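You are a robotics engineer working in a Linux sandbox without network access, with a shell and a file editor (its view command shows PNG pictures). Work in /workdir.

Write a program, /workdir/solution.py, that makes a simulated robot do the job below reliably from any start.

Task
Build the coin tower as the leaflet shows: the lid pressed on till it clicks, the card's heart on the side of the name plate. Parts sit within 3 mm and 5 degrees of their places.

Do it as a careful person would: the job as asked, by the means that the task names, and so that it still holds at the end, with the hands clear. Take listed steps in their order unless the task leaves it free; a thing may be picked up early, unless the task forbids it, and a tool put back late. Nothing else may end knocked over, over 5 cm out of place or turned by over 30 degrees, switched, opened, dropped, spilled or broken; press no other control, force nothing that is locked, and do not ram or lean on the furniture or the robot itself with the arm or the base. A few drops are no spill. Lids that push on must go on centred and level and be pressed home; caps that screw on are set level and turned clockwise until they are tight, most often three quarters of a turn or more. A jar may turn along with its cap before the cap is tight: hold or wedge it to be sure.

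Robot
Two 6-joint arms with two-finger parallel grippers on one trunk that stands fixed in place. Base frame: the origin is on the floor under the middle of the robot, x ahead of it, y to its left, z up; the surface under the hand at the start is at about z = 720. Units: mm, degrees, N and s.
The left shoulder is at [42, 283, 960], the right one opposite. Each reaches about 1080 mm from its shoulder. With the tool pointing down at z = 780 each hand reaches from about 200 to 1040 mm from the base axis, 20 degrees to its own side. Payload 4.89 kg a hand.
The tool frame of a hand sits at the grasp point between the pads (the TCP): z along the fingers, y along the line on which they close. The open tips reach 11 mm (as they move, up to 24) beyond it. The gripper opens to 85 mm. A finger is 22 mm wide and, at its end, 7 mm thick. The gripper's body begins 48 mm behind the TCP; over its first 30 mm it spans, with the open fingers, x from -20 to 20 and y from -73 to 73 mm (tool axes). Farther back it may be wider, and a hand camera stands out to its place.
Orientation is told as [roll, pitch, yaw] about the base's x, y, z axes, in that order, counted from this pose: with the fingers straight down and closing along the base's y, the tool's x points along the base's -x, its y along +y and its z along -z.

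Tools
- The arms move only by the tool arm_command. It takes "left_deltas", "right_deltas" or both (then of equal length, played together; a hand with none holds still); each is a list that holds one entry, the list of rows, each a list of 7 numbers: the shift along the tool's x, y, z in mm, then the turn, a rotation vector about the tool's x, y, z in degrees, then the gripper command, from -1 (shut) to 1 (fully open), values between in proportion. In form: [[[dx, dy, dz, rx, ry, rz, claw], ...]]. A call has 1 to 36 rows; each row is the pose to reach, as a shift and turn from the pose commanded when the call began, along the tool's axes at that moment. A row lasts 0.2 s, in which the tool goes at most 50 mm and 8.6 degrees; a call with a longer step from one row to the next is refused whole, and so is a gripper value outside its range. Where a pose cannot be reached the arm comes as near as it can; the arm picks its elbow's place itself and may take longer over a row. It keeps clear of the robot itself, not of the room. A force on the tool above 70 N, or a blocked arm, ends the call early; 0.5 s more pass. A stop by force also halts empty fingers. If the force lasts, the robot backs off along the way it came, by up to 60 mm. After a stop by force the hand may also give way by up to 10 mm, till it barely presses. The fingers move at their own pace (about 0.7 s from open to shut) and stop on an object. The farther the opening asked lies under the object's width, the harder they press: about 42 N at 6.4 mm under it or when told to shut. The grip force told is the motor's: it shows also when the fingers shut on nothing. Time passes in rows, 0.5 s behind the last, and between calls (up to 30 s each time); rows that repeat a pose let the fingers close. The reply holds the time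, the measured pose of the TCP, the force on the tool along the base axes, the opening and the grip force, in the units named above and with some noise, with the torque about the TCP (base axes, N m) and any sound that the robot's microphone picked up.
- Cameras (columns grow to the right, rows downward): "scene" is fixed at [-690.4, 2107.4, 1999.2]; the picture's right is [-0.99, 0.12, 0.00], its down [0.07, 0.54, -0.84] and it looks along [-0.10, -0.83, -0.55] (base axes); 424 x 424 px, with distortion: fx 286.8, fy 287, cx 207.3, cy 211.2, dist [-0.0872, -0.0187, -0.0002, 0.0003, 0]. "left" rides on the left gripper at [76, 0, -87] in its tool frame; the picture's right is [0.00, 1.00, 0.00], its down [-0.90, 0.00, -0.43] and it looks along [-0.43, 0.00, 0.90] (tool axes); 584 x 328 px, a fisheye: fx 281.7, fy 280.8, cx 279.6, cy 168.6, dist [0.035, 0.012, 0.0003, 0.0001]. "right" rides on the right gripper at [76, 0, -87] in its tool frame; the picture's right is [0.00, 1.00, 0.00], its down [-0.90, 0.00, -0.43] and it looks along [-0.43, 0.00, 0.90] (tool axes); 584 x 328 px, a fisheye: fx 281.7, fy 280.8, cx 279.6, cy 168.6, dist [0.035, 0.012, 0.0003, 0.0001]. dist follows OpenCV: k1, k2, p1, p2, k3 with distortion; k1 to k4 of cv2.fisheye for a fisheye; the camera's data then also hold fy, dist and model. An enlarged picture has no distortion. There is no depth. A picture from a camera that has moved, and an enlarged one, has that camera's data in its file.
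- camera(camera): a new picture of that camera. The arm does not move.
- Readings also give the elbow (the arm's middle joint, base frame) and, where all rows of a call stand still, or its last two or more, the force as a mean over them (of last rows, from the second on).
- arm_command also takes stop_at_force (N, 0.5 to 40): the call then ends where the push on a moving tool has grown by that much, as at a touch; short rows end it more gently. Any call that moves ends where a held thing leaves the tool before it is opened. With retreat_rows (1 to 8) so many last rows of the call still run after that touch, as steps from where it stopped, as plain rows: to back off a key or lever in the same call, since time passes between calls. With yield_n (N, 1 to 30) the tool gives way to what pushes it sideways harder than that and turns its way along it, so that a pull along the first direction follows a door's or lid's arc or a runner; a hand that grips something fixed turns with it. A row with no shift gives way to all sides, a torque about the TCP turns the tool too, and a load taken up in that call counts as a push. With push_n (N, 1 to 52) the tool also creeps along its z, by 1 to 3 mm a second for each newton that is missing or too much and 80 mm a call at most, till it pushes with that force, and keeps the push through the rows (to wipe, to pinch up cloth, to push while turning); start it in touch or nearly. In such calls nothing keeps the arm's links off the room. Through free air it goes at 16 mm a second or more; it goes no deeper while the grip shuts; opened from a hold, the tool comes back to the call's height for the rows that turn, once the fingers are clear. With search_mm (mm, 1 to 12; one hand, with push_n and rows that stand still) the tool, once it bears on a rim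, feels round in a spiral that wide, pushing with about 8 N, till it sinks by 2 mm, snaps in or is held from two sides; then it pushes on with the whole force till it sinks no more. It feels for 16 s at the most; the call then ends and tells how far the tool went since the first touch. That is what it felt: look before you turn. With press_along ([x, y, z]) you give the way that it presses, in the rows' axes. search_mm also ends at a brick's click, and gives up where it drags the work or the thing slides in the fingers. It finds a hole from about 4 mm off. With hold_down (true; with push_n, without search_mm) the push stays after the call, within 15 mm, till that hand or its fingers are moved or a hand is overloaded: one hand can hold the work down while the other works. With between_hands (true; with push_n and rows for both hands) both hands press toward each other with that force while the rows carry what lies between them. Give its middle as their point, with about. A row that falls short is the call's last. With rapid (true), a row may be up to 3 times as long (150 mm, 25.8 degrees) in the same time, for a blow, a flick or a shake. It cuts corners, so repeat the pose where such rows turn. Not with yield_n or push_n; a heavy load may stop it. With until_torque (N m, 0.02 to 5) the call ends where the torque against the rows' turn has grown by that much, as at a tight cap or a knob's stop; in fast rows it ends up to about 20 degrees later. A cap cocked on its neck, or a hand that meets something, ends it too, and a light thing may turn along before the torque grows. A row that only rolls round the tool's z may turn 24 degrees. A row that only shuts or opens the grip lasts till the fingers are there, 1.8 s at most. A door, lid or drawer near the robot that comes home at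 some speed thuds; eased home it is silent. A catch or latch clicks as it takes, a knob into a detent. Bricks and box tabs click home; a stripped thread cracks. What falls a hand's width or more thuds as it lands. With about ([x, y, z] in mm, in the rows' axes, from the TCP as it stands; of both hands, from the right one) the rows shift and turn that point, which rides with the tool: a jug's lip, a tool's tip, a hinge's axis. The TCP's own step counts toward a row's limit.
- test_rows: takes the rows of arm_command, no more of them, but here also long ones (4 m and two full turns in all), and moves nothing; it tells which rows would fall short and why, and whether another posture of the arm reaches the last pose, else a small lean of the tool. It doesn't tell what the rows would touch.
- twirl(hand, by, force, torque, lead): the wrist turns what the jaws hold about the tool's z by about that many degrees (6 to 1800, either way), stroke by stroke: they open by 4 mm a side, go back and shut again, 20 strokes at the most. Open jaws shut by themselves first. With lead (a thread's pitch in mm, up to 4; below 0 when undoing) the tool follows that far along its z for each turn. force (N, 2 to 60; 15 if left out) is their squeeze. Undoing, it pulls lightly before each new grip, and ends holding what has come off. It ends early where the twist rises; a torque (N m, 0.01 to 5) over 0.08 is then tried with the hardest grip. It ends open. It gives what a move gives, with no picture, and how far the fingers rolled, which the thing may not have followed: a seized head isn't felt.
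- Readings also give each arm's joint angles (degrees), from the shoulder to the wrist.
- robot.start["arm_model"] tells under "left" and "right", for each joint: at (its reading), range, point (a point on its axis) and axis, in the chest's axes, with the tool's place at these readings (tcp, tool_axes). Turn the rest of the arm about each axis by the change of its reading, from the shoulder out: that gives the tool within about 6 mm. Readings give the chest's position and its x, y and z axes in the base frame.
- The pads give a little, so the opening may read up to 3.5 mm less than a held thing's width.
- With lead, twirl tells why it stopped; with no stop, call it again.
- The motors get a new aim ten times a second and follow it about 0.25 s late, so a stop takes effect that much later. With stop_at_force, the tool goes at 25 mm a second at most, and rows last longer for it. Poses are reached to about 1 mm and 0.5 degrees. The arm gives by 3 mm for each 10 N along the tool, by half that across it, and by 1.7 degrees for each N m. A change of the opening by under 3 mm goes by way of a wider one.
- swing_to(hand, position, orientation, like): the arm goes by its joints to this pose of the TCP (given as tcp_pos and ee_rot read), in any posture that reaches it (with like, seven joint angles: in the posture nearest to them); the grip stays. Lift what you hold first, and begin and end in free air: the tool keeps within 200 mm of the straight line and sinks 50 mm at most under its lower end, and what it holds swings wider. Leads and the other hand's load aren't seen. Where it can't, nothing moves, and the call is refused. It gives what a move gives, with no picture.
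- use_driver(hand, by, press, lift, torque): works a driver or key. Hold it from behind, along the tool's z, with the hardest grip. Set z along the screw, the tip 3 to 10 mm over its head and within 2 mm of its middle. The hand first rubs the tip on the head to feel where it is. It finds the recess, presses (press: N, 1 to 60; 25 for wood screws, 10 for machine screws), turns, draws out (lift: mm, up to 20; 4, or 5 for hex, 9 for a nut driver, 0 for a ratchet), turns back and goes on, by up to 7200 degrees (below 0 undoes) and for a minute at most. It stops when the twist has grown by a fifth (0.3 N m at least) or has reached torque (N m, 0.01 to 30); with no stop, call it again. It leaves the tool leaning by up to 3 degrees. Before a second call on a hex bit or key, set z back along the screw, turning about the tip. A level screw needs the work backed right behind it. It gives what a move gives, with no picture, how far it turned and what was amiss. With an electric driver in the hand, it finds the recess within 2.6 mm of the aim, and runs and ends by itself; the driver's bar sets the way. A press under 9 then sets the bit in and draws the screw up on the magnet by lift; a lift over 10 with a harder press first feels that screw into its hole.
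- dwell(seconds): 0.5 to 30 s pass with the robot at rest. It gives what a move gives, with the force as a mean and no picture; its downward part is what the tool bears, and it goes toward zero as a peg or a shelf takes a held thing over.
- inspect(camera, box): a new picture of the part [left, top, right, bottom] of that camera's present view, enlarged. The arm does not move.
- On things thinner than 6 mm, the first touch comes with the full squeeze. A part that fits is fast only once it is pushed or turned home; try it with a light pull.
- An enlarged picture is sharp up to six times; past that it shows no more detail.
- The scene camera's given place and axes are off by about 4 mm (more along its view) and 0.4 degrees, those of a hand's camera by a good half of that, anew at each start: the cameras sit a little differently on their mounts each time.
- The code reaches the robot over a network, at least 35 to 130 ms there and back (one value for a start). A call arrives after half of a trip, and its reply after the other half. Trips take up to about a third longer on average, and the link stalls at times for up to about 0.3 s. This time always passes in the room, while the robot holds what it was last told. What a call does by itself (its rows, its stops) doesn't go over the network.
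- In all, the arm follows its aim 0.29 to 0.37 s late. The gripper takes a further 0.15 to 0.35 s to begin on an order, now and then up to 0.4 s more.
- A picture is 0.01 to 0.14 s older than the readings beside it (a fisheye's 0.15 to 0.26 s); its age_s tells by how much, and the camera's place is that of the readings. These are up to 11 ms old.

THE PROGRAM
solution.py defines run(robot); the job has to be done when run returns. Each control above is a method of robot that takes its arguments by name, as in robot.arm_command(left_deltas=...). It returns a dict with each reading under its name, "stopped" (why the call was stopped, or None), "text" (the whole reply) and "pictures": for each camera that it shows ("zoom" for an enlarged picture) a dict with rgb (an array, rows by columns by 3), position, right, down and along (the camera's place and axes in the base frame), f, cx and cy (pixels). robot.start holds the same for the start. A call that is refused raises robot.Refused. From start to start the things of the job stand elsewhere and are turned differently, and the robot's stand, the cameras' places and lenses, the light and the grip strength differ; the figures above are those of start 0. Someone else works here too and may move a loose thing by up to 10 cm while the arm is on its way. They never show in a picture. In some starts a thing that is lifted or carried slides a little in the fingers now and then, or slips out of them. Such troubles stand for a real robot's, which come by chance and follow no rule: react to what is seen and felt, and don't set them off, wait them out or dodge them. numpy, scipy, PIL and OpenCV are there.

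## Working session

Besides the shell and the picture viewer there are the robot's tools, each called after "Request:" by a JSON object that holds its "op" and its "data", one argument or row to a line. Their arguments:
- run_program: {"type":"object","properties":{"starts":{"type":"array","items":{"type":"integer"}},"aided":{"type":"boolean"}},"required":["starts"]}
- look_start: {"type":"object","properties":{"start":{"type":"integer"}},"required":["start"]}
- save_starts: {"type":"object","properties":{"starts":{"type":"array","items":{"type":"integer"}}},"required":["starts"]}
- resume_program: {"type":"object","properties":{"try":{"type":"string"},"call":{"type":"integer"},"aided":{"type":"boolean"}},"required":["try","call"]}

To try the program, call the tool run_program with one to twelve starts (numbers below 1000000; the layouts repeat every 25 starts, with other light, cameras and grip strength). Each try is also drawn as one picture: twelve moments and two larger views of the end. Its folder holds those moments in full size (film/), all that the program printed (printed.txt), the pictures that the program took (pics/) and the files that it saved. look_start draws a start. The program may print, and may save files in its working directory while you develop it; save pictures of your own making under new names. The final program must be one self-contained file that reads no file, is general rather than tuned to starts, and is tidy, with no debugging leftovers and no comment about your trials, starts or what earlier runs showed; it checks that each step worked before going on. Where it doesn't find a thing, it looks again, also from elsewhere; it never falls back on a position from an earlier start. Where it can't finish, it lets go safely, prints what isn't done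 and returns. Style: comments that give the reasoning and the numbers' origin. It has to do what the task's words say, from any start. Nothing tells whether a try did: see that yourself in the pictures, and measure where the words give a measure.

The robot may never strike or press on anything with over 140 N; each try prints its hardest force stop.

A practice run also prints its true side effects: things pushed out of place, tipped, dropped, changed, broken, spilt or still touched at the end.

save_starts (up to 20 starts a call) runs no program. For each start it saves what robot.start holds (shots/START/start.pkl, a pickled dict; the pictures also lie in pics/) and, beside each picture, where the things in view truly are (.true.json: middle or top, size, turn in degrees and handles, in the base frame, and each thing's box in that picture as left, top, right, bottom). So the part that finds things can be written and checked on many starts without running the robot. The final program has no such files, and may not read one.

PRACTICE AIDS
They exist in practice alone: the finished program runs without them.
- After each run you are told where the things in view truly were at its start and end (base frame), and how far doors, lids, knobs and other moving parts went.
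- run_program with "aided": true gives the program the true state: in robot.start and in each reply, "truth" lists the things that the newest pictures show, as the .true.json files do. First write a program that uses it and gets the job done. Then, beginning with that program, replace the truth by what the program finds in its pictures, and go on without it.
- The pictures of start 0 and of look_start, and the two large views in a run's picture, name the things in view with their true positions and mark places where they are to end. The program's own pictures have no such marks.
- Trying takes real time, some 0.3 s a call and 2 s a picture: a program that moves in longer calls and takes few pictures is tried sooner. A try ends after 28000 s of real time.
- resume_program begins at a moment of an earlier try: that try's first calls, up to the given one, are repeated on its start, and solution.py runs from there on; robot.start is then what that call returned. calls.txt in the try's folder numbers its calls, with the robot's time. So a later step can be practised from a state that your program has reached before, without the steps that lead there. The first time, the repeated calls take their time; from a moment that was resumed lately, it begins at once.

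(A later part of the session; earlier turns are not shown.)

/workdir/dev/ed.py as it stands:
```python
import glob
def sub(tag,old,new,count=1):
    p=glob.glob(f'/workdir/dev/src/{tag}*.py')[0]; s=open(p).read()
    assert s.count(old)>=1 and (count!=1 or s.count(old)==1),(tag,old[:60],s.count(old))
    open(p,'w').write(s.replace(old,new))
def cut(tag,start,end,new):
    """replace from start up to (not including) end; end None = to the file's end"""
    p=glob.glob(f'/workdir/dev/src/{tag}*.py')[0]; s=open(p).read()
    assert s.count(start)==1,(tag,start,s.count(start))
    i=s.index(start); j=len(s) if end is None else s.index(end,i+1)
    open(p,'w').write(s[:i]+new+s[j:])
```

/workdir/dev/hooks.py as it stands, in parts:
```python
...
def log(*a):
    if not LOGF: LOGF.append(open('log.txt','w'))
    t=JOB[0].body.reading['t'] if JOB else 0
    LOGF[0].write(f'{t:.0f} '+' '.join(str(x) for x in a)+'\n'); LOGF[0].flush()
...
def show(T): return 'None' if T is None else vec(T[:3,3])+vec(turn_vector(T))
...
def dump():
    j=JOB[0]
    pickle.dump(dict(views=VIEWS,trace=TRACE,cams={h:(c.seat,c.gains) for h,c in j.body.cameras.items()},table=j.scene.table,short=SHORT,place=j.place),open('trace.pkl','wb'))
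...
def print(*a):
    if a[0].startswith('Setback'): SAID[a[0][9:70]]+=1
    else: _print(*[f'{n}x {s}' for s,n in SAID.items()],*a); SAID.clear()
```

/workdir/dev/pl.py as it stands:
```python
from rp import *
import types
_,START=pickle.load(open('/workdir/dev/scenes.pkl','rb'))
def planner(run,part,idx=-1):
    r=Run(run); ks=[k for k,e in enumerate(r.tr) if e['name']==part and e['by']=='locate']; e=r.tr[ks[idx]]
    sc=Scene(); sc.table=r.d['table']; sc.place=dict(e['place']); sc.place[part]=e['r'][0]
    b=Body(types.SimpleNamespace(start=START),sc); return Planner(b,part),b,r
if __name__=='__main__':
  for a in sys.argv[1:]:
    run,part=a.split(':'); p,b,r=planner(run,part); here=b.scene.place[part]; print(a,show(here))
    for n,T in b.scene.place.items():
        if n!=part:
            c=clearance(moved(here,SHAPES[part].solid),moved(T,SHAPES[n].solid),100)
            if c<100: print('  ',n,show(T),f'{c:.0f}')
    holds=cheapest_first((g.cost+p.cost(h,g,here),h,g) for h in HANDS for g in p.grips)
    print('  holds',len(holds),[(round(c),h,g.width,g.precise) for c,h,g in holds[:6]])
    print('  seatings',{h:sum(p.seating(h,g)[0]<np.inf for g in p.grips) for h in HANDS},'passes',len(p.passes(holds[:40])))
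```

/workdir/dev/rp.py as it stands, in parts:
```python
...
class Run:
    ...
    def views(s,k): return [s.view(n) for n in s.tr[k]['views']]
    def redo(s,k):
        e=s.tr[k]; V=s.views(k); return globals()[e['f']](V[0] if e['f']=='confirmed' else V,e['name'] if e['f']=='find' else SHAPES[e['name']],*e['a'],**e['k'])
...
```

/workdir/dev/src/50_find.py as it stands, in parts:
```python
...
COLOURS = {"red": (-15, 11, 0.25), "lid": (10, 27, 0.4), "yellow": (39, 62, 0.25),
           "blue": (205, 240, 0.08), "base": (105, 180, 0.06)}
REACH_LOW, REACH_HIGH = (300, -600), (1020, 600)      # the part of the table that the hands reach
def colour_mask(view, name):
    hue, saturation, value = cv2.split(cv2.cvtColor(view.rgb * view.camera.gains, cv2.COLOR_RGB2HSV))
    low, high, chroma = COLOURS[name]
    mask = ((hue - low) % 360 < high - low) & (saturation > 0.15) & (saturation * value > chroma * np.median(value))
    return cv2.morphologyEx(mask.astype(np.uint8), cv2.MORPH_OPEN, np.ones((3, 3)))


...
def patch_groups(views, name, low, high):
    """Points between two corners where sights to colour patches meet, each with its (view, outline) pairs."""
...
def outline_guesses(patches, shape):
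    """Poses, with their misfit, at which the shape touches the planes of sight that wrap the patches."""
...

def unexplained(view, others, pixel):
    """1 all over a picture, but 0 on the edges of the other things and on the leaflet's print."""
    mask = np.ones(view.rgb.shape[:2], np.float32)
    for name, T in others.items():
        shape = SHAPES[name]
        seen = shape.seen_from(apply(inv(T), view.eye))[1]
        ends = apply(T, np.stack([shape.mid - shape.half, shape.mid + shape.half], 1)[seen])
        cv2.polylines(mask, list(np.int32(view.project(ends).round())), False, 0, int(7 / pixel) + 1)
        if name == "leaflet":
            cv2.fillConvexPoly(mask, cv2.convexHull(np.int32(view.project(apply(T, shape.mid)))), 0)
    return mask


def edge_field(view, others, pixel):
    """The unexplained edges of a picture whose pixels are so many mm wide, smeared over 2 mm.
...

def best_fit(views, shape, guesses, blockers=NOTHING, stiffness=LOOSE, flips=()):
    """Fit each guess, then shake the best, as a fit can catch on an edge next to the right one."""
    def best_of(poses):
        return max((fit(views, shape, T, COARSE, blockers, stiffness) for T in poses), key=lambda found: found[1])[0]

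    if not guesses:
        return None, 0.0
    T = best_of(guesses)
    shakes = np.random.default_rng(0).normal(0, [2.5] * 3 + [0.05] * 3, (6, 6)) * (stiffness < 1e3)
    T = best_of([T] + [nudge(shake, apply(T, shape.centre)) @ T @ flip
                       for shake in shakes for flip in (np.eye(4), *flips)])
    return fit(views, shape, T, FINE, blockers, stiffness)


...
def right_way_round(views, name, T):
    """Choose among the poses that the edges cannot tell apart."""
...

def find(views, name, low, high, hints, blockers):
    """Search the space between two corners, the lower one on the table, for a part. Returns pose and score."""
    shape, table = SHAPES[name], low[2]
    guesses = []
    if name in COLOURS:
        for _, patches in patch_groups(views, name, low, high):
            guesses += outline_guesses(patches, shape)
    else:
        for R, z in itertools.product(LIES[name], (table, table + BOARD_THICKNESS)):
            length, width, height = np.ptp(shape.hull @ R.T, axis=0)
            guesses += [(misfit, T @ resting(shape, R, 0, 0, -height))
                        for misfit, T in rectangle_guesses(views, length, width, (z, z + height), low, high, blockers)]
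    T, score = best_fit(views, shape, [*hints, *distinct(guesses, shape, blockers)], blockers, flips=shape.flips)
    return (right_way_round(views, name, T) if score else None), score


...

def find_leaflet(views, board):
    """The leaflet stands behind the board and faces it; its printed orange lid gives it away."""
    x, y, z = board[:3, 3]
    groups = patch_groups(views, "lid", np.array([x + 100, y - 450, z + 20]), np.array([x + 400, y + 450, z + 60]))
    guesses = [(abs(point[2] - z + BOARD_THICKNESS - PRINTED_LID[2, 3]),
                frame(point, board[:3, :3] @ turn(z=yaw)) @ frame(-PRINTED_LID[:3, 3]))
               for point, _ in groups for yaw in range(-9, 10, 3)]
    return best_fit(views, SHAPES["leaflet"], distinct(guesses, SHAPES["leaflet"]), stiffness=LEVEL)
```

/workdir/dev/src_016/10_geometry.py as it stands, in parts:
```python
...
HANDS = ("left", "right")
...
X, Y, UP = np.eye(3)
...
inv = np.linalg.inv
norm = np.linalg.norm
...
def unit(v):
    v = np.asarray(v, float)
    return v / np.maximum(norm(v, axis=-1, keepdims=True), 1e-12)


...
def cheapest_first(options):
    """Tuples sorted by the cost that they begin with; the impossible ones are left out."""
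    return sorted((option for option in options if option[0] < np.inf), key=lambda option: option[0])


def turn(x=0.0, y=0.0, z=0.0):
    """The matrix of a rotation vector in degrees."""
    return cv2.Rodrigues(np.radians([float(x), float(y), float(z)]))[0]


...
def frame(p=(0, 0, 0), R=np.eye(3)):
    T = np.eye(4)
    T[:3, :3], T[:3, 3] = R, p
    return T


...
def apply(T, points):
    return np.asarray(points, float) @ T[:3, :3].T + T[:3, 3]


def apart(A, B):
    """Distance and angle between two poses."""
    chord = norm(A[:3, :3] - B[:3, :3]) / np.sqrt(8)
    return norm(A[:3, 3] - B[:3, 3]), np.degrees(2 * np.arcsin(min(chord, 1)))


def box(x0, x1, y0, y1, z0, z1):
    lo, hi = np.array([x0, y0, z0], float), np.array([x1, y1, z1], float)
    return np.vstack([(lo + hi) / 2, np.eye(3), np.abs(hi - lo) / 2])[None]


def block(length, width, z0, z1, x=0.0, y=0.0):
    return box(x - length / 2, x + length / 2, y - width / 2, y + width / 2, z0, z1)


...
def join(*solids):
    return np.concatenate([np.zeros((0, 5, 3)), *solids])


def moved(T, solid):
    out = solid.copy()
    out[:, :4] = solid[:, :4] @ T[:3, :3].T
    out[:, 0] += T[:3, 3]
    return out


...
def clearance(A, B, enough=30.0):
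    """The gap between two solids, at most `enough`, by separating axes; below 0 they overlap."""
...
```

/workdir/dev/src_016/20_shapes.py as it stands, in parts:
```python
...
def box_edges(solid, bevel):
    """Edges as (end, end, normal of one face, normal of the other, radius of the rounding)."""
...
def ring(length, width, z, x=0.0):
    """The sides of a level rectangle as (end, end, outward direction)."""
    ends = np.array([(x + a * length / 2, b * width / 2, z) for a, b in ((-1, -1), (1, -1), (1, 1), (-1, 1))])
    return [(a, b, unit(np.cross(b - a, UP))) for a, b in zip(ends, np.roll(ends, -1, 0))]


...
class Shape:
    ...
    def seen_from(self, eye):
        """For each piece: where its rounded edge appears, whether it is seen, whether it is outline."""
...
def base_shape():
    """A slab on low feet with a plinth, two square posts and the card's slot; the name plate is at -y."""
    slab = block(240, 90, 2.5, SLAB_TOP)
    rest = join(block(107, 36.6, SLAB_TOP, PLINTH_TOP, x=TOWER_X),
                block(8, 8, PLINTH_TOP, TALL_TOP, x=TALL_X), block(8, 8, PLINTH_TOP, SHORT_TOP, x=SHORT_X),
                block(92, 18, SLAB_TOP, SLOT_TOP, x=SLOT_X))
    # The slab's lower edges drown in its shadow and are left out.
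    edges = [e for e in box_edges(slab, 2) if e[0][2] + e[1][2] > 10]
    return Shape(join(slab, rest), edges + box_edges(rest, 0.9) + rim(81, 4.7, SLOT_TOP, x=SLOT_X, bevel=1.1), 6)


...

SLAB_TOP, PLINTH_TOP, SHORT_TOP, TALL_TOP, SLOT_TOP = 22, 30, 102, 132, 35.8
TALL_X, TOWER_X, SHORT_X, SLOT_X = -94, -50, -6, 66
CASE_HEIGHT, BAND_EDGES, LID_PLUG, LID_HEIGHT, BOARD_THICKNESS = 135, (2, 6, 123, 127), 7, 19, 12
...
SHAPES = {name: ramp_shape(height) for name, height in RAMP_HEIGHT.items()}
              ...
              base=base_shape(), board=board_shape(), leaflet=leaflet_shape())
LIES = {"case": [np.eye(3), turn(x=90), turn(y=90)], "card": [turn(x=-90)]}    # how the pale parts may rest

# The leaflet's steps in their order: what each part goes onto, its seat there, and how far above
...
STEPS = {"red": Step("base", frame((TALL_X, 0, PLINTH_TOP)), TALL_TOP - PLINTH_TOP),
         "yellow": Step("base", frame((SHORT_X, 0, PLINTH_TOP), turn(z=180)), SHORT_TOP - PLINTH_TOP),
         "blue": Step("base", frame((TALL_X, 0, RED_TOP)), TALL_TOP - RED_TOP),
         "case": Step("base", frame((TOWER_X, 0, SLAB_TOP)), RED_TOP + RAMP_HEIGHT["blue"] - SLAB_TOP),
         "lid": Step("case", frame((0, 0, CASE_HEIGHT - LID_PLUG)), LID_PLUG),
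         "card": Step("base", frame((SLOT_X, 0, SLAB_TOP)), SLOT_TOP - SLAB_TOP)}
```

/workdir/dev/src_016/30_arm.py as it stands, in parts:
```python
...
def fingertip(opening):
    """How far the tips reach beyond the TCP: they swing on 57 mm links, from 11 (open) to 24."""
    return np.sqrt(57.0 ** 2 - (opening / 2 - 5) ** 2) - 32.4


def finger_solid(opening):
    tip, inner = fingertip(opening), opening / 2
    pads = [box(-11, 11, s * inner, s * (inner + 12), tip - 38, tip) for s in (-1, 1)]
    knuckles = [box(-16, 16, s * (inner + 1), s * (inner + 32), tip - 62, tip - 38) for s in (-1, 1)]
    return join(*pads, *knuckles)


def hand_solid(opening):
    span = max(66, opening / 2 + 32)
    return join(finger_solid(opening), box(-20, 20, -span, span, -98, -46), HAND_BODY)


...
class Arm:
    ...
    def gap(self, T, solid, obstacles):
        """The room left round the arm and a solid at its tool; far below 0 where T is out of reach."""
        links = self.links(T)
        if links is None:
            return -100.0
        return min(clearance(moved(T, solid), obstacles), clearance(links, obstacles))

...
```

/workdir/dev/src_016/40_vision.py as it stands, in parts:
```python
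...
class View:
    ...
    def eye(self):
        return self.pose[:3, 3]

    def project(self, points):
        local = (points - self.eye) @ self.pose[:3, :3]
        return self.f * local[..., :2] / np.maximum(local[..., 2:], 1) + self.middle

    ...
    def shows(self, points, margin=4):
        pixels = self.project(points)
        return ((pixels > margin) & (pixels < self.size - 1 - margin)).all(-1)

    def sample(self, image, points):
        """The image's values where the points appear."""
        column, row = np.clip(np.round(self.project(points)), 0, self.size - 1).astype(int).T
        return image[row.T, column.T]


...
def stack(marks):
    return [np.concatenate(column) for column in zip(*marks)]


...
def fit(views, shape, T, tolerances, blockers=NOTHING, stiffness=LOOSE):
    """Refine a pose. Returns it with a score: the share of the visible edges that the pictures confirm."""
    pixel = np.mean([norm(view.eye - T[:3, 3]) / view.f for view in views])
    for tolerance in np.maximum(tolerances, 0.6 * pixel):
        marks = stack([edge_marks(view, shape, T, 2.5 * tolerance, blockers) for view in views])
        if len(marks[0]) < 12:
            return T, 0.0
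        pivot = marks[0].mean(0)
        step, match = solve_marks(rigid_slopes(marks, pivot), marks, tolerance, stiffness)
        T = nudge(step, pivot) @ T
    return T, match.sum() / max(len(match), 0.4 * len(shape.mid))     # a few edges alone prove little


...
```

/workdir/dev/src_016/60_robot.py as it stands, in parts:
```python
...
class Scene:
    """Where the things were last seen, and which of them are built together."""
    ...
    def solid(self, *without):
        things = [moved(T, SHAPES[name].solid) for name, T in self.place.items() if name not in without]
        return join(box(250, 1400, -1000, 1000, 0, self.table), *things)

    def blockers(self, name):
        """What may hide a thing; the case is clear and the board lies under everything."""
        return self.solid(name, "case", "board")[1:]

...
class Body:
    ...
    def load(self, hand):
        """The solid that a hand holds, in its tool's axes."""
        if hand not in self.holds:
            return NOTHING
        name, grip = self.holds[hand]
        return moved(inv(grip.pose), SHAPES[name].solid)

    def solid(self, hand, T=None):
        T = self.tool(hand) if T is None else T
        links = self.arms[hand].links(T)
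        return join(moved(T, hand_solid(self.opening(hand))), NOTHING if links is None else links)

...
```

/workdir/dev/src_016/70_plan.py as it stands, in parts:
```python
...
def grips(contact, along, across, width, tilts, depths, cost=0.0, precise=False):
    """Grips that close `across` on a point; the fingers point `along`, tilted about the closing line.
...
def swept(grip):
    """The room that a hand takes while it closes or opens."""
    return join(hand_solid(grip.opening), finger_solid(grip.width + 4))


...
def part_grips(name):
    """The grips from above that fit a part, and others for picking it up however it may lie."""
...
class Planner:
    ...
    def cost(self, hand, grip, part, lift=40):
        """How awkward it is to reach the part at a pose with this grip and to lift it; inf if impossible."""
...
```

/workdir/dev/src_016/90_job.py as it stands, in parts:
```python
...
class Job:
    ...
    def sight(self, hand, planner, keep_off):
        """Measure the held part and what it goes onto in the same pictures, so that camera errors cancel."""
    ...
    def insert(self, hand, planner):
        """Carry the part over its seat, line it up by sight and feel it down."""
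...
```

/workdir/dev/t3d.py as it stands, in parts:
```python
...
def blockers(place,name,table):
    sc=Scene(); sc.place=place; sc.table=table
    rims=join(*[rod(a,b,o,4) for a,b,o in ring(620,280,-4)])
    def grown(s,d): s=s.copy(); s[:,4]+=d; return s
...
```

```bash
cd /workdir && cat > /tmp/e.py <<'EOF'
import sys; sys.path.insert(0,'/workdir/dev')
from ed import *
cut('50','def unexplained(','def best_fit(','''def edge_field(view, pixel, others):
    """The edges in a picture, whose pixels are so many mm wide, that the other things do not explain.

    They are smeared over 2 mm, and their directions are kept as doubled angles in complex numbers.
    """
    unexplained = np.ones(view.rgb.shape[:2], np.float32)
    for name, T in others.items():
        shape = SHAPES[name]
        seen = shape.seen_from(apply(inv(T), view.eye))[1]
        ends = apply(T, np.stack([shape.mid - shape.half, shape.mid + shape.half], 1)[seen])
        cv2.polylines(unexplained, list(np.int32(view.project(ends).round())), False, 0, int(7 / pixel) + 1)
        if name == "leaflet":
            cv2.fillConvexPoly(unexplained, cv2.convexHull(np.int32(view.project(apply(T, shape.mid)))), 0)
    image = cv2.GaussianBlur(view.rgb, (0, 0), 0.5 / pixel)
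    doubled = ((cv2.Sobel(image, -1, 0, 1) - 1j * cv2.Sobel(image, -1, 1, 0)) ** 2).sum(2) / (8 * pixel) ** 2
    field = unexplained * doubled / (np.abs(doubled) + 8 ** 2)        # the wood's grain has up to 4 levels a mm
    return cv2.GaussianBlur(np.dstack([field.real, field.imag]), (0, 0), 2 / pixel) @ (1, 1j)


def edge_support(views, fields, lines):
    """How well the pictures bear out edges along these lines, each given by its two ends."""
    points = lines[..., :1, :] + np.linspace(0.1, 0.9, 5)[:, None] * np.diff(lines, axis=-2)
    support = 0
    for view, field in zip(views, fields):
        run = unit(np.diff(view.project(lines), axis=-2)) @ (1, -1j)
        support = support + (view.shows(points) * view.sample(field, points) * run ** 2).real.mean(-1)
    return support


def segment_sights(view, field, pixel):
    """For both ends of a picture's clearest line segments, two planes (normal, offset) that they lie in.

    One is the segment's plane of sight. The other, across it, counts less: a segment may break off early.
    """
    lines = cv2.createLineSegmentDetector(scale=min(pixel, 0.9)).detect(np.uint8(view.rgb[..., 1:].mean(2)))[0]
    ends = np.zeros((0, 2, 2)) if lines is None else lines.reshape(-1, 2, 2)
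    rays = view.rays(ends[norm(ends[:, 0] - ends[:, 1], axis=1) * pixel > 20].reshape(-1, 2)).reshape(-1, 2, 3)
    rays = rays[np.argsort(-edge_support([view], [field], view.eye + 100 * rays))[:80]]
    plane = unit(np.cross(rays, rays[:, ::-1]))
    normals = np.stack([plane, 0.15 * np.cross(plane, rays)], 2)
    return np.concatenate([normals, normals @ view.eye[:, None]], 3)


def straight_edges(sights):
    """The ends in space of the segments that may show the same edge in two pictures."""
    edges = []
    for (first, second), way in itertools.product(itertools.combinations(sights, 2), (1, -1)):
        planes = np.concatenate(np.broadcast_arrays(first[:, None], second[:, ::way]), 3).reshape(-1, 2, 4, 4)
        normals, offsets = planes[..., :3], planes[..., 3:]
        ends = np.linalg.solve(normals.swapaxes(2, 3) @ normals + 1e-12 * np.eye(3), normals.swapaxes(2, 3) @ offsets)
        misses = norm(normals @ ends - offsets, axis=(2, 3))
        edges.append(ends[(misses.min(1) < 0.75) & (misses.max(1) < 3.75), ..., 0])
    return np.concatenate(edges)


def line_guesses(views, lines, low, high, others):
    """Poses, with their misfit, that lay a line of a thing on an edge in space and swing the rest onto more."""
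    pixels = [norm(view.eye - (low + high) / 2) / view.f for view in views]
    fields = [edge_field(view, pixel, others) for view, pixel in zip(views, pixels)]
    edges = straight_edges(map(segment_sights, views, fields, pixels))
    lengths = norm(edges[:, 1] - edges[:, 0], axis=1)
    edges = edges[(lengths > 35) & (lengths < 140) & ((edges > low - 4) & (edges < high)).all((1, 2))]
    middle = lines.mean((0, 1))
    lines = lines - middle
    kinds = {round(norm(end - start)): (start, end) for start, end in lines}

    def best(centres, turns):
        placed = centres[:, None, None] + lines @ turns.as_matrix()[:, None].swapaxes(2, 3)
        # By the logarithm, a little support for every line beats much support for a few.
        misfit = -np.log(edge_support(views, fields, placed).clip(0) + 0.1).mean(1)
        misfit[placed[..., 2].min((1, 2)) < low[2] - 4] = np.inf
        return misfit.min(), centres[np.argmin(misfit)], turns[np.argmin(misfit)]

    found = []
    for edge in edges[np.argsort(-edge_support(views, fields, edges))[:200]]:
        for (a, b), (length, (start, end)) in itertools.product((edge, edge[::-1]), kinds.items()):
            if 0.6 < norm(b - a) / length < 1.12:
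                swings = Rotation.from_rotvec(np.outer(np.arange(0, 360, 4), unit(b - a)), degrees=True)
                turns = swings * Rotation.align_vectors(b - a, end - start)[0]
                found.append(best(a - turns.apply(start), turns))
    rng = np.random.default_rng(0)
    for size, kept in ((6, 200), (4, 200), (4, 120), (3, 120), (2, 80), (1, 80)):     # ever finer shakes, mm and degrees
        shakes = np.vstack([np.zeros(6), rng.normal(0, size, (100, 6)) * (rng.random((100, 6)) < 0.6)])
        found = [best(centre + shakes[:, :3], Rotation.from_rotvec(shakes[:, 3:], degrees=True) * R)
                 for _, centre, R in cheapest_first(found)[:kept]]
    return [(misfit, frame(centre, R.as_matrix()) @ frame(-middle)) for misfit, centre, R in found]


def distinct(guesses, shape, ground=None):
    """The best of the (misfit, pose) guesses that do not look alike, nor float over the ground or sink into it."""
    kept, hulls = [], np.zeros((0, *shape.hull.shape))
    for _, T in cheapest_first(guesses)[:2500]:
        hull = apply(T, shape.hull)
        if len(kept) < 24 and (norm(hulls[:, None] - hull[:, None], axis=3).min(2).max(1) > 3).all():
            hulls = np.append(hulls, [hull], 0)
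            if ground is None or abs(clearance(moved(T, shape.solid), ground)) < 12:
                kept.append(T)
    return kept


''')
cut('50','def find(views','def find_leaflet(','''def find(views, name, low, high, hints, scene):
    """Search the space between two corners for a part, however it may lie. Returns its pose and the score."""
    shape = SHAPES[name]
    if name in COLOURS:
        guesses = [guess for _, patches in patch_groups(views, name, low, high)
                   for guess in outline_guesses(patches, shape)]
    else:
        others = {other: T for other, T in scene.place.items() if other != name}
        guesses = line_guesses(views, np.array(CLEAREST_LINES[name], float), low, high, others)
    guesses = [*hints, *distinct(guesses, shape, scene.solid(name))]
    T, score = best_fit(views, shape, guesses, scene.blockers(name), flips=shape.flips)
    return (right_way_round(views, name, T) if score else None), score


def base_guesses(views, table):
    """The base on the board, either way round: where the green outlines, laid flat on its top, form its rectangle."""
    cell, z = 2.0, table + BOARD_THICKNESS            # mm to a pixel of a picture laid flat
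    size = tuple(int(n) for n in np.subtract(REACH_HIGH, REACH_LOW) / cell)
    plane = np.array([[cell, 0, REACH_LOW[0]], [0, cell, REACH_LOW[1]], [0, 0, z + SLAB_TOP], [0, 0, 1]])
    field = 0
    for view in views:
        lens = np.array([[view.f, 0, view.middle[0]], [0, view.f, view.middle[1]], [0, 0, 1]])
        flat = cv2.warpPerspective(np.float32(colour_mask(view, "base")), lens @ inv(view.pose)[:3] @ plane, size,
                                   flags=cv2.INTER_LINEAR | cv2.WARP_INVERSE_MAP)
        doubled = (cv2.Sobel(flat, -1, 1, 0) + 1j * cv2.Sobel(flat, -1, 0, 1)) ** 2
        field = field + doubled / (np.abs(doubled) + 0.04)
    steps = np.arange(-134, 135, cell)
    guesses = []
    for yaw in range(0, 180, 5):
        back = np.exp(-1j * np.radians(yaw))
        local = (steps + 1j * steps[:, None]) * back
        u, v = np.abs(local.real) - SLAB_SIZE[0] / 2, np.abs(local.imag) - SLAB_SIZE[1] / 2
        ends, sides = np.exp(-u ** 2 / 6) * (v < 0), np.exp(-v ** 2 / 6) * (u < 0)
        across = np.float32((field * back ** 2).real)
        match = cv2.filter2D(across, -1, ends).clip(0) * cv2.filter2D(-across, -1, sides).clip(0)
        _, best, _, spot = cv2.minMaxLoc(match)
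        guesses.append((-best, frame((*(cell * np.array(spot) + REACH_LOW), z), turn(z=yaw))))
    return [cheapest_first(guesses)[0][1] @ frame(R=turn(z=yaw)) for yaw in (0, 180)]


''')
sub('20','''LIES = {"case": [np.eye(3), turn(x=90), turn(y=90)], "card": [turn(x=-90)]}    # how the pale parts may rest
''','''# The parts without a colour of their own are searched for by their clearest lines: the card's sides, and
# the case's bands with the corners between them.
CLEAREST_LINES = {"case": [edge[:2] for edge in box_edges(block(114, 44, 4, 125), 0)],
                  "card": [apply(frame(UP * 50, turn(x=90)), side[:2]) for side in ring(80, 100, 0)]}
''')
sub('20','block(240, 90, 2.5, SLAB_TOP)','block(*SLAB_SIZE, 2.5, SLAB_TOP)')
sub('20','SLAB_TOP, PLINTH_TOP, SHORT_TOP, TALL_TOP, SLOT_TOP = 22,','SLAB_SIZE, SLAB_TOP, PLINTH_TOP, SHORT_TOP, TALL_TOP, SLOT_TOP = (240, 90), 22,')
sub('60','''        """What may hide a thing; the case is clear and the board lies under everything."""
        return self.solid(name, "case", "board")[1:]''','''        """What may hide a thing: not the clear case, nor the table and the board's plate, which lie under it."""
        return join(self.solid(name, "case", "board")[1:], moved(self.place["board"], SHAPES["board"].solid[1:]))''')
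EOF
python3 /tmp/e.py; cat > dev/tfind.py <<'EOF'
from rp import *
import multiprocessing as mp
TRUE={('016_start6',186):(544,-79,747),('016_start10',178):(497,-202,747),('016_start11',149):(500,-81,756),('016_start12',150):(676,5,748),('016_start13',181):(534,-267,772),('016_start14',148):(667,-148,804),('016_start17',217):(576,7,760),('016_start10',214):(680,12,773),('016_start14',134):(758,-178,774)}
def scene(r,k):
    sc=Scene(); sc.place=dict(r.tr[k]['place']); sc.table=r.d['table']; return sc
def f(run,k):
    r=Run(run); e=r.tr[k]; n=e['name']; t0=time.process_time(); T,s=find(r.views(k),n,*e['a'][:3],scene(r,k)); c=lambda T:np.full(3,9e3) if T is None else apply(T,SHAPES[n].centre)
    return run,k,n,e['by'],e['r'][1],s,norm(c(T)-TRUE.get((run,k),c(e['r'][0]))),time.process_time()-t0,c(T).round()
if __name__=='__main__':
    jobs=[]
    for d in sorted(glob.glob('/workdir/runs/'+sys.argv[1]+'_*')):
        run=os.path.basename(d); r=Run(run); jobs+=[(run,k) for k,e in enumerate(r.tr) if e['f']=='find' and e['name'] in sys.argv[2]]
    cv2.setNumThreads(1)
    with mp.Pool(2) as p: R=p.starmap(f,jobs)
    pickle.dump(R,open('/tmp/R.pkl','wb'))
    for x in R:
        if x[6]>7 and max(x[4:6])>.36 and not(x[2]=='card' and x[5]<.42 and x[4]<.6): print('%s %d %s %s old %.2f new %.2f d %.0f %.0fs'%x[:8],x[8])
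    for n in STEPS:
        for by in('search','locate'):
            s=[x[5] for x in R if x[2:4]==(n,by) and x[6]<7]
            if s: print(n,by,len(s),np.percentile(s,[0,5,50]),'cpu %.0f'%max(x[7] for x in R if x[2:4]==(n,by)))
EOF
OMP_NUM_THREADS=1 python3 dev/tfind.py '01[456]' case,card
cat > /tmp/c.py <<'EOF'
import sys; sys.path.insert(0,'/workdir/dev')
from rp import *
for d in sorted(glob.glob('/workdir/runs/01[456]_*')):
    r=Run(os.path.basename(d)); B=[e['place']['base'] for e in r.tr if 'base' in e['place']][0]
    late=[e for e in r.tr if e['by']=='search'][-1]; b=min(apart(T,late['place']['base']) [::-1] for T in base_guesses([r.view(n) for n in late['views']],720))
    for c in r.cams.values(): c.seat=np.eye(4); c.gains=np.ones(3,np.float32)
    print(np.round(min(apart(T,B)[::-1] for T in base_guesses([r.view(n) for n in range(4)],720)),1),np.round(b,1),end='; ')
EOF
python3 /tmp/c.py
```

```text
014_start15 5 case search old 0.66 new 0.36 d 284 5s [550. -11. 832.]
016_start10 143 case search old 0.32 new 0.65 d 25 6s [681.  12. 772.]
016_start10 148 case search old 0.38 new 0.62 d 445 6s [681.  12. 772.]
016_start10 149 case locate old 0.38 new 0.28 d 95 2s [ 611. -406.  804.]
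016_start10 154 case search old 0.33 new 0.62 d 144 6s [681.  12. 772.]
016_start10 159 case search old 0.32 new 0.60 d 8 6s [681.  12. 772.]
016_start10 164 case search old 0.32 new 0.64 d 20 6s [681.  12. 773.]
016_start10 169 case search old 0.39 new 0.64 d 446 6s [681.  12. 772.]
016_start10 177 case search old 0.37 new 0.63 d 137 6s [681.  12. 772.]
016_start10 179 card locate old 0.58 new 0.44 d 76 1s [ 710. -331.  728.]
016_start10 187 case search old 0.32 new 0.61 d 137 6s [681.  12. 772.]
016_start10 188 card locate old 0.68 new 0.67 d 7 1s [ 711. -327.  735.]
016_start10 193 case search old 0.29 new 0.65 d 140 6s [681.  12. 772.]
016_start10 194 card locate old 0.61 new 0.40 d 118 1s [ 658. -304.  794.]
016_start10 201 case search old 0.39 new 0.61 d 469 6s [681.  12. 772.]
016_start10 202 card locate old 0.62 new 0.33 d 118 0s [ 816. -360.  765.]
016_start10 208 case search old 0.35 new 0.62 d 147 6s [681.  12. 772.]
016_start11 150 card locate old 0.57 new 0.67 d 91 1s [ 637. -247.  777.]
016_start11 164 card locate old 0.58 new 0.81 d 58 1s [ 715. -311.  682.]
016_start11 171 card locate old 0.58 new 0.70 d 91 1s [ 637. -247.  777.]
016_start13 182 card locate old 0.57 new 0.70 d 91 1s [ 588. -298.  777.]
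016_start13 186 card locate old 0.55 new 0.72 d 91 1s [ 587. -297.  777.]
016_start13 190 card locate old 0.57 new 0.72 d 91 1s [ 587. -297.  777.]
016_start13 194 card locate old 0.54 new 0.72 d 91 1s [ 587. -297.  777.]
016_start13 198 card locate old 0.56 new 0.74 d 91 1s [ 587. -298.  777.]
016_start13 202 card locate old 0.55 new 0.72 d 91 1s [ 587. -297.  777.]
016_start14 117 case search old 0.37 new 0.59 d 280 5s [ 759. -177.  772.]
016_start14 118 case locate old 0.22 new 0.42 d 84 1s [ 703. -401.  797.]
016_start14 122 case search old 0.30 new 0.60 d 197 4s [ 759. -178.  774.]
016_start14 126 case search old 0.28 new 0.56 d 208 5s [ 759. -178.  774.]
016_start14 130 case search old 0.28 new 0.60 d 203 5s [ 758. -178.  773.]
016_start14 141 card search old 0.51 new 0.61 d 205 3s [ 875. -135.  772.]
016_start14 149 card locate old 0.57 new 0.61 d 104 1s [ 731. -295.  790.]
016_start14 161 card locate old 0.62 new 0.37 d 152 0s [ 897. -445.  766.]
016_start14 166 card locate old 0.62 new 0.54 d 143 1s [ 728. -285.  779.]
016_start14 173 card locate old 0.59 new 0.47 d 128 1s [ 744. -432.  766.]
016_start17 221 card locate old 0.47 new 0.47 d 104 1s [ 776. -177.  765.]
016_start17 224 card locate old 0.48 new 0.47 d 68 1s [ 819. -229.  785.]
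016_start5 162 card search old 0.48 new 0.65 d 88 3s [ 812. -154.  750.]
016_start5 163 card locate old 0.40 new 0.95 d 90 1s [ 812. -153.  748.]
016_start5 167 card search old 0.49 new 0.68 d 29 2s [ 812. -154.  749.]
016_start6 164 card search old 0.43 new 0.70 d 216 3s [544. -80. 748.]
016_start6 165 card locate old 0.76 new 0.63 d 24 1s [ 704. -242.  789.]
016_start6 170 card search old 0.46 new 0.63 d 294 3s [544. -81. 749.]
016_start6 179 card locate old 0.54 new 0.43 d 121 1s [ 707. -254.  798.]
case search 41 [0.33 0.46 0.6 ] cpu 6
case locate 42 [0.49 0.54 0.68] cpu 3
card search 31 [0.58 0.59 0.71] cpu 3
card locate 36 [0.56 0.57 0.82] cpu 2
[0.  2.5] [0.1 2.5]; [0.  3.3] [0.2 1.7]; [0.2 2.1] [0.2 0.9]; [0. 2.] [ 0.1 14.2]; [0.  2.1] [0.  1.2]; [0.  3.6] [0.  1.2]; [0.1 2.4] [0.1 1.1]; [0.  4.3] [0.  1.3]; [0.  0.8] [0.3 0.9]; [0.  3.6] [ 0.1 11.5]; [0.1 2.1] [ 0.  13.9]; [0. 2.] [0.  0.7]; [0.  0.9] [0.1 1.8]; [0.  3.1] [0.  1.2]; [0.  4.1] [0.2 1.3]; [0.  0.7] [0.3 0.5]; [0.1 2.1] [0.  0.8]; [0.1 5.8] [ 0.1 13.1]; [0.  3.5] [0.5 0.7]; [0.1 1.1] [0.2 1.5]; 
```

```bash
cd /workdir && cat > /tmp/e.py <<'EOF'
import sys; sys.path.insert(0,'/workdir/dev')
from ed import *
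sub('40','0.4 * len(shape.mid))','0.8 * len(shape.mid))')
EOF
python3 /tmp/e.py; cat > dev/tall.py <<'EOF'
from tfind import *
def g(run,k):
    r=Run(run); e=r.tr[k]; T,s=r.redo(k); return run,k,e['name'],e['by'],e['r'][1],s,apart(T,e['r'][0])[0]
jobs=[]
for d in sorted(glob.glob('/workdir/runs/'+sys.argv[1]+'_*')):
    run=os.path.basename(d); r=Run(run); jobs+=[(run,k) for k,e in enumerate(r.tr) if e['f'] in('fit','best_fit')]
cv2.setNumThreads(1)
with mp.Pool(2) as p: R=p.starmap(g,jobs)
for key in sorted({(x[3],x[2]) for x in R}):
    s=np.array([x[4:6] for x in R if (x[3],x[2])==key and x[4]>.42])
    if len(s): print(*key,len(s),np.percentile(s[:,0],[0,10,50]),np.percentile(s[:,1],[0,10,50]))
EOF
OMP_NUM_THREADS=1 timeout 570 python3 dev/tall.py '015'
```

```text
find_leaflet leaflet 6 [0.71 0.72 0.76] [0.71 0.72 0.76]
grasp blue 6 [0.68 0.72 0.81] [0.68 0.72 0.81]
grasp card 7 [0.73 0.74 0.82] [0.73 0.74 0.82]
grasp case 8 [0.55 0.59 0.68] [0.55 0.59 0.68]
grasp lid 11 [0.7  0.75 0.81] [0.7  0.75 0.81]
grasp red 11 [0.64 0.76 0.83] [0.64 0.76 0.83]
grasp yellow 7 [0.78 0.8  0.89] [0.78 0.8  0.89]
in_place blue 6 [0.76 0.76 0.79] [0.76 0.76 0.79]
in_place card 6 [0.78 0.8  0.84] [0.78 0.8  0.84]
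in_place case 6 [0.57 0.58 0.65] [0.57 0.58 0.65]
in_place lid 6 [0.65 0.68 0.72] [0.65 0.68 0.72]
in_place red 6 [0.68 0.69 0.73] [0.68 0.69 0.73]
in_place yellow 6 [0.68 0.72 0.79] [0.68 0.72 0.79]
measure_held blue 11 [0.67 0.69 0.72] [0.67 0.69 0.72]
measure_held card 10 [0.75 0.75 0.79] [0.75 0.75 0.79]
measure_held case 11 [0.58 0.62 0.65] [0.58 0.62 0.65]
measure_held lid 6 [0.68 0.69 0.74] [0.68 0.69 0.74]
measure_held red 11 [0.66 0.67 0.77] [0.66 0.67 0.77]
measure_held yellow 9 [0.66 0.73 0.76] [0.66 0.73 0.76]
measure_tower base 75 [0.43 0.5  0.58] [0.43 0.5  0.58]
measure_tower case 12 [0.6 0.6 0.7] [0.6 0.6 0.7]
set_up board 6 [0.49 0.49 0.53] [0.49 0.49 0.53]
take_stock base 46 [0.56 0.57 0.64] [0.56 0.57 0.64]
take_stock blue 21 [0.62 0.62 0.67] [0.46 0.47 0.67]
take_stock card 45 [0.49 0.55 0.59] [0.49 0.55 0.59]
take_stock case 27 [0.45 0.45 0.59] [0.45 0.45 0.59]
take_stock lid 34 [0.52 0.53 0.69] [0.52 0.53 0.69]
take_stock red 5 [0.64 0.65 0.69] [0.64 0.65 0.69]
take_stock yellow 15 [0.61 0.64 0.66] [0.61 0.64 0.66]
```

```bash
cd /workdir && OMP_NUM_THREADS=1 timeout 575 python3 dev/tfind.py '016' red,yellow,blue,lid,card | grep -v "card search"
```

```text
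016_start10 179 card locate old 0.58 new 0.44 d 76 1s [ 710. -331.  728.]
016_start10 188 card locate old 0.68 new 0.67 d 7 1s [ 711. -327.  735.]
016_start10 194 card locate old 0.61 new 0.38 d 118 1s [ 658. -304.  794.]
016_start10 202 card locate old 0.62 new 0.29 d 73 1s [ 710. -393.  757.]
016_start14 154 card locate old 0.59 new 0.44 d 121 1s [ 757. -303.  797.]
016_start14 161 card locate old 0.62 new 0.26 d 146 0s [ 893. -443.  758.]
016_start14 166 card locate old 0.62 new 0.48 d 124 1s [ 756. -299.  798.]
016_start17 224 card locate old 0.48 new 0.47 d 68 1s [ 819. -229.  785.]
016_start5 163 card locate old 0.40 new 0.63 d 90 1s [ 812. -153.  748.]
016_start6 165 card locate old 0.76 new 0.37 d 47 1s [ 699. -241.  761.]
016_start6 179 card locate old 0.54 new 0.43 d 87 1s [ 759. -282.  728.]
red search 17 [0.63 0.63 0.67] cpu 2
red locate 26 [0.64 0.71 0.85] cpu 1
yellow search 18 [0.63 0.63 0.72] cpu 2
yellow locate 26 [0.79 0.84 0.88] cpu 1
blue search 14 [0.62 0.64 0.69] cpu 2
blue locate 14 [0.7  0.74 0.85] cpu 1
lid search 17 [0.64 0.65 0.74] cpu 2
lid locate 14 [0.7  0.71 0.78] cpu 1
card locate 40 [0.5  0.57 0.64] cpu 2
```

```bash
cd /workdir && cat > /tmp/e.py <<'EOF'
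import sys; sys.path.insert(0,'/workdir/dev')
from ed import *
cut('30','def finger_solid(','def hand_solid(','''def finger_solid(opening):
    """The pads, the knuckles behind them and the inner links, which slant in towards the palm."""
    tip, inner = fingertip(opening), opening / 2
    pads = [box(-11, 11, s * inner, s * (inner + 12), tip - 38, tip) for s in (-1, 1)]
    knuckles = [box(-16, 16, s * (inner + 1), s * (inner + 32), tip - 62, tip - 38) for s in (-1, 1)]
    slant = np.degrees(np.arcsin((inner - 5) / 57))
    links = [moved(frame((0, s * 12.7, -77.4), turn(x=-s * slant)), block(39, 8, 0, 57)) for s in (-1, 1)]
    return join(*pads, *knuckles, *links)


''')
EOF
python3 /tmp/e.py; cat > /tmp/a.py <<'EOF'
import sys; sys.path.insert(0,'/workdir/dev')
from pl import *
import json
for n in STEPS: g=part_grips(n); print(n,len(g),sum(x.precise for x in g))
for x,tilt,d in itertools.product((0,35),(0,15,30,45,60,-45),(17,8)):
    g=grips((x,0,115),-UP,Y,44,[tilt],[d])[0]; print((x,tilt,d),[w for w in np.arange(60,43,-.5) if clearance(moved(g.pose,finger_solid(w)),SHAPES['case'].solid)>0][-1],end=' ')
print()
for a in '016_start5:red 016_start11:red 016_start10:yellow 016_start13:yellow'.split():
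    run,part=a.split(':'); p,b,r=planner(run,part); here=b.scene.place[part]
    for spare in (20,9,6):
        G=[g._replace(opening=min(85,g.width+spare)) for g in p.grips]
        print(a,spare,len(cheapest_first((g.cost+p.cost(h,g,here),h,g) for h in HANDS for g in G)))
    best=sorted((-p.arms[h].gap(here@g.pose,swept(g),p.obstacles),g.width,show(g.pose)) for h in HANDS for g in G if (here@g.pose)[2,2]<0)[:3]; print(best)
M=set()
for f in glob.glob('/workdir/shots/*/**/*.true.json',recursive=True):
    d=json.load(open(f)); d=d if isinstance(d,list) else d.get('things',d)
    for t in (d if isinstance(d,list) else [dict(v,name=k) for k,v in d.items()]):
        if not any(w in t['name'] for w in('ramp','case','card','lid','tower','board')): M.add((t['name'],f.split('/')[3],tuple(np.round(t.get('centre',t.get('middle',[0]))).astype(int).tolist())))
print(sorted(M)[:40])
EOF
python3 /tmp/a.py
```

```text
red 220 66
yellow 222 66
blue 218 66
case 248 84
lid 668 84
card 568 28
(0, 0, 17) 44.5 (0, 0, 8) 44.5 (0, 15, 17) 44.5 (0, 15, 8) 44.5 (0, 30, 17) 44.5 (0, 30, 8) 44.5 (0, 45, 17) 52.0 (0, 45, 8) 44.5 Traceback (most recent call last):
  File "/tmp/a.py", line 6, in <module>
    g=grips((x,0,115),-UP,Y,44,[tilt],[d])[0]; print((x,tilt,d),[w for w in np.arange(60,43,-.5) if clearance(moved(g.pose,finger_solid(w)),SHAPES['case'].solid)>0][-1],end=' ')
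                                                                ~~~~~~~~~~~~~~~~~~~~~~~~~~~~~~~~~~~~~~~~~~~~~~~~~~~~~~~~~~~~~~~~~~~~~~~~~~~~~~~~~~~~~~~~~~~~~~~~~~~~^^^^
IndexError: list index out of range
```

```bash
cd /workdir && sed -i '/^for x,tilt,d/,+1d' /tmp/a.py && python3 /tmp/a.py
```

```text
red 220 66
yellow 222 66
blue 218 66
case 248 84
lid 668 84
card 568 28

016_start5:red 20 7
016_start5:red 9 7
016_start5:red 6 7
[(np.float64(-18.979348580616843), 30, '[57.9  0.  39.6] [180.  -65.2 180. ]'), (np.float64(-18.740308177240664), 30, '[54.6  0.  44.3] [180.  -45.2 180. ]'), (np.float64(-18.740308092550556), 30, '[54.6  0.  44.3] [180.   45.2   0. ]')]
016_start11:red 20 8
016_start11:red 9 8
016_start11:red 6 8
[(np.float64(-7.085353177180988), 30, '[-17.9   0.   39.4] [180.  60. 180.]'), (np.float64(-7.085353177180988), 30, '[-17.9   0.   39.4] [180.  60. 180.]'), (np.float64(-7.085353177180988), 30, '[-17.9   0.   39.4] [180. -60.   0.]')]
016_start10:yellow 20 0
016_start10:yellow 9 0
016_start10:yellow 6 0
[(np.float64(1.6014333109739125), 6, '[ 29.4 -16.5  66.2] [ 99.9 -11.6 139. ]'), (np.float64(1.6014333109739125), 6, '[ 29.4 -16.5  66.2] [ 99.9 -11.6 139. ]'), (np.float64(1.6014333109739125), 6, '[ 29.4 -16.5  66.2] [-99.9  11.6 -41. ]')]
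016_start13:yellow 20 0
016_start13:yellow 9 4
016_start13:yellow 6 4
[(np.float64(-1.895236721134232), 30, '[-8.4  0.  77.9] [180.  24. 180.]'), (np.float64(-1.895236721134232), 30, '[-8.4  0.  77.9] [180.  24. 180.]'), (np.float64(-1.895236721134232), 30, '[-8.4  0.  77.9] [180. -24.   0.]')]
[]
```

```bash
cd /workdir && grep -n -E "^(1[12345][0-9][0-9]) " runs/016_start17/log.txt | cut -c1-150 | sed -n '8,42p'; echo; grep -n -B14 -A10 "no clear way" runs/016_start17/log.txt | cut -c1-150 | grep -v take_stock | head -60
```

```text
267:1156 #127 confirmed case [134] 0.79
268:1160   grasp:feel r  w64.4 F[-0.7 -0.2 0.9] 
269:1162   grasp:set_fingers r  w44.1 F[0.1 -0.0 0.1] 
270:1165   lift_clear:feel r  w44.1 F[0.5 -0.2 -1.2] 
271:1171 #128 confirmed case [135] 0.74
272:1174   insert:feel r rel[0.4 -0.6 122.5][0.1 -0.2 -0.3] w44.1 F[0.3 -0.5 -1.9] 
273:1187 #129 measure_held:best_fit case v136-140 0.60  d [-0.9 -0.0 3.4][0.1 0.5 -0.1] 4s
274:1187    collar [35.8 -19.7]
275:1187 #130 measure_tower:best_fit base v136-140 0.65  d [-0.4 -0.3 -0.8][0.0 0.0 -0.1] 1s
276:1198   lower:feel r rel[-0.3 0.2 70.0][-0.3 0.3 0.2] w44.1 F[0.1 0.2 -1.7] 
277:1205   lower:feel r rel[0.3 0.9 18.6][0.3 -0.2 0.2] w44.1 F[0.2 0.6 -1.1] 
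278:1208   lower:feel r rel[0.1 -0.8 6.7][-0.2 -0.0 -0.4] w44.1 F[-0.3 0.5 0.1] row 11 (right hand): FORCE
279:1213   insert:circle r rel[-0.2 -0.9 6.7][-0.1 -0.0 -0.3] w44.1 F[1.0 0.5 3.2] 
280:1214   lower:feel r rel[0.1 -0.6 6.7][-0.3 -0.0 -0.0] w44.1 F[-0.9 0.3 0.9] row 5 (right hand): FORCE
281:1217   insert:feel r rel[-0.0 0.2 13.7][-0.2 -0.0 -0.0] w44.1 F[0.4 -0.4 -1.6] 
282:1238   follow:follow l  w85.1 F[0.7 0.4 0.7]  left hand out of reach, approached as far as the arm can: row 11 (row 11: the arm would meet the rob
283:1238 #131 measure_held:best_fit case v141-145 0.63  d [0.1 1.2 0.3][0.1 -0.1 0.0] 3s
284:1238    collar [15.4 -70.8]
285:1238 #132 measure_tower:best_fit base v141-145 0.62  d [0.2 -0.4 0.6][0.0 0.0 0.1] 0s
286:1244   lower:feel r rel[-0.1 0.9 7.0][0.2 0.1 0.2] w44.1 F[-0.2 -0.3 0.1] row 8 (right hand): FORCE
287:1249   insert:circle r rel[-0.2 0.9 6.9][0.3 -0.0 0.2] w44.1 F[1.3 -0.4 3.3] 
288:1251   lower:feel r rel[0.1 0.7 6.8][0.2 -0.0 -0.1] w44.1 F[1.3 0.5 0.8] row 6 (right hand): FORCE
289:1253   insert:feel r rel[-0.4 -1.2 14.2][-0.3 0.5 -0.1] w44.1 F[-0.1 0.2 -2.4] 
290:1275 #133 measure_held:best_fit case v146-150 0.57  d [0.2 -1.7 -0.2][-0.3 -0.3 0.2] 4s
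291:1275    collar [19.9 -72.9]
292:1275 #134 measure_tower:best_fit base v146-150 0.61  d [-0.5 -0.2 -0.1][0.0 0.0 0.1] 1s
293:1281   lower:feel r rel[0.5 -0.3 6.5][-0.1 -0.2 0.0] w44.1 F[-2.0 -0.6 0.4] row 7 (right hand): FORCE
294:1286   insert:circle r rel[0.3 -0.2 6.5][-0.1 -0.1 0.0] w44.1 F[-3.1 -0.7 5.9] 
295:1288   lower:feel r rel[0.3 -0.2 6.6][-0.3 -0.1 0.0] w44.1 F[-4.4 0.4 2.1] row 6 (right hand): FORCE
296:1291   insert:feel r rel[1.7 3.0 14.6][0.4 -0.1 -0.1] w44.1 F[-0.5 0.1 2.3] 
297:1322 #135 measure_held:best_fit case v151-155 0.54  d [-0.1 0.6 0.9][0.1 0.1 -0.1] 3s
298:1322    collar [11.3 -80.1]
299:1322 #136 measure_tower:best_fit base v151-155 0.68  d [0.2 0.5 -0.4][0.0 0.0 -0.1] 1s
300:1328   lower:feel r rel[-0.6 -0.0 7.8][0.0 -0.0 0.1] w44.1 F[0.3 -0.4 1.1] row 9 (right hand): FORCE
301:1333   insert:circle r rel[-0.6 -0.1 7.9][0.0 -0.2 0.1] w44.1 F[-0.2 -2.7 2.7] 

161-716 #80 confirmed blue [85] 0.93
162-720   grasp:feel r  w50.6 F[-0.1 -0.8 0.2] 
163-722   grasp:set_fingers r  w30.2 F[-1.1 0.5 0.0] 
164-724   let_go:set_fingers l  w25.9 F[0.2 -0.1 -0.2] 
165-728   back_off:feel l  w25.9 F[0.3 0.0 0.2] 
166-735   park:set_fingers l  w85.3 F[-0.1 -0.0 0.1] 
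167-746 #81 confirmed blue [86] 0.86
168-749   insert:feel r rel[0.9 -1.9 66.8][-0.2 -0.0 0.1] w30.2 F[0.3 0.9 -0.2] 
169-763 #82 measure_held:best_fit blue v87-91 0.78  d [0.2 -0.4 0.6][0.2 -0.1 1.0] 2s
170-763 #83 measure_tower:best_fit base v87-91 0.66  d [-0.2 -0.9 -0.2][0.0 -0.0 -0.1] 0s
171-772   lower:feel r rel[-0.0 -0.2 13.5][0.2 -0.1 -0.4] w30.2 F[-1.2 -0.9 0.9] 
172-775   lower:feel r rel[-0.0 0.2 0.5][0.0 -0.1 0.2] w30.2 F[-1.1 -0.4 0.6] row 11 (right hand): FORCE
173-776   let_go:set_fingers r  w50.1 F[-0.3 -0.3 0.3] 
174-780   back_off:feel r  w50.1 F[0.3 -0.1 0.6] 
175:780 SETBACK the right hand has no clear way go < park < check < install
176-796   park:set_fingers r  w85.2 F[0.2 -0.1 -0.0] 
182-804 #89 locate:find blue v94-95 0.90 [705.9 133.9 806.5][-0.1 0.1 -90.7] d [-0.4 0.8 0.0][-0.1 -0.0 -0.7] 1s
183-804 #90 measure_tower:best_fit base v94-95 0.31  d [0.1 0.4 -1.0][-0.0 -0.0 -0.3] 0s
184-804 SETBACK the tower is not where it was in_place < install
--
493-2185 #203 confirmed card [246] 0.99
494-2189   grasp:feel r  w85.4 F[-0.2 0.1 -0.2] 
495-2191   grasp:set_fingers r  w79.9 F[-0.1 0.1 -0.0] 
496-2199   lift_clear:feel r  w79.9 F[0.0 -0.4 -0.6] 
497-2199 PASS [599.5 -35.5 970.8][18.8 70.3 135.1] w4 [0.0 0.0 87.5][0.0 180.0 0.0] P
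498-2224   follow:follow l  w85.1 F[-0.5 0.2 0.7]  left hand out of reach, approached as far as the arm can: row 3 (row 3: the arm would meet the robo
499-2224 #204 measure_held:best_fit card v247-249 0.67  d [0.0 -0.0 2.1][-0.3 0.0 -1.1] 2s
500-2228   grasp:set_fingers l  w23.9 F[0.1 0.4 -0.1] 
501-2252 #205 grasp:fit card v247-250 0.64  d [0.0 -0.1 0.2][0.1 -0.1 -0.1] 0s
502-2252 #206 confirmed card [250] 0.96
503-2255   grasp:feel l  w23.9 F[-0.1 0.4 -0.2] 
504-2257   grasp:set_fingers l  w4.0 F[0.6 0.5 -0.0] 
505-2259   let_go:set_fingers r  w85.4 F[-0.1 -0.1 0.3] 
506-2263   back_off:feel r  w85.4 F[0.4 0.4 0.3] 
507:2273 SETBACK the left hand has no clear way go < insert < install
508-2275   lift_clear:feel l  w4.0 F[0.3 0.1 0.1] 
509:2275 SETBACK the left hand has no clear way go < insert < install
510-2277   lift_clear:feel l  w4.0 F[0.2 0.1 0.1] 
511-2296   lower:feel l rel[32.6 -207.9 -32.3][0.1 -0.1 89.5] w4.0 F[0.3 -0.2 1.6] row 25 (left hand): FORCE
512-2298   let_go:set_fingers l  w24.2 F[0.1 0.1 0.1] 
513-2302   back_off:feel l  w24.2 F[-0.5 0.2 0.2] 
514-2310   park:set_fingers l  w85.3 F[-0.0 -0.1 -0.1] 
517-2356 #209 search:find card v253-256 0.78 [499.4 -53.4 723.0][-90.4 -0.8 -1.0] d [0.3 6.3 1.8][-90.4 -1.0 -0.6] 5s
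518-2371 #210 locate:find card v257-258 0.88 [499.2 -53.8 722.0][-89.9 0.2 -0.4] d [-0.2 1.0 -0.4][0.5 0.2 1.0] 1s
519-2371 PLAN card left w80 [0.0 -12.1 50.0][-69.3 69.3 69.3] -
```

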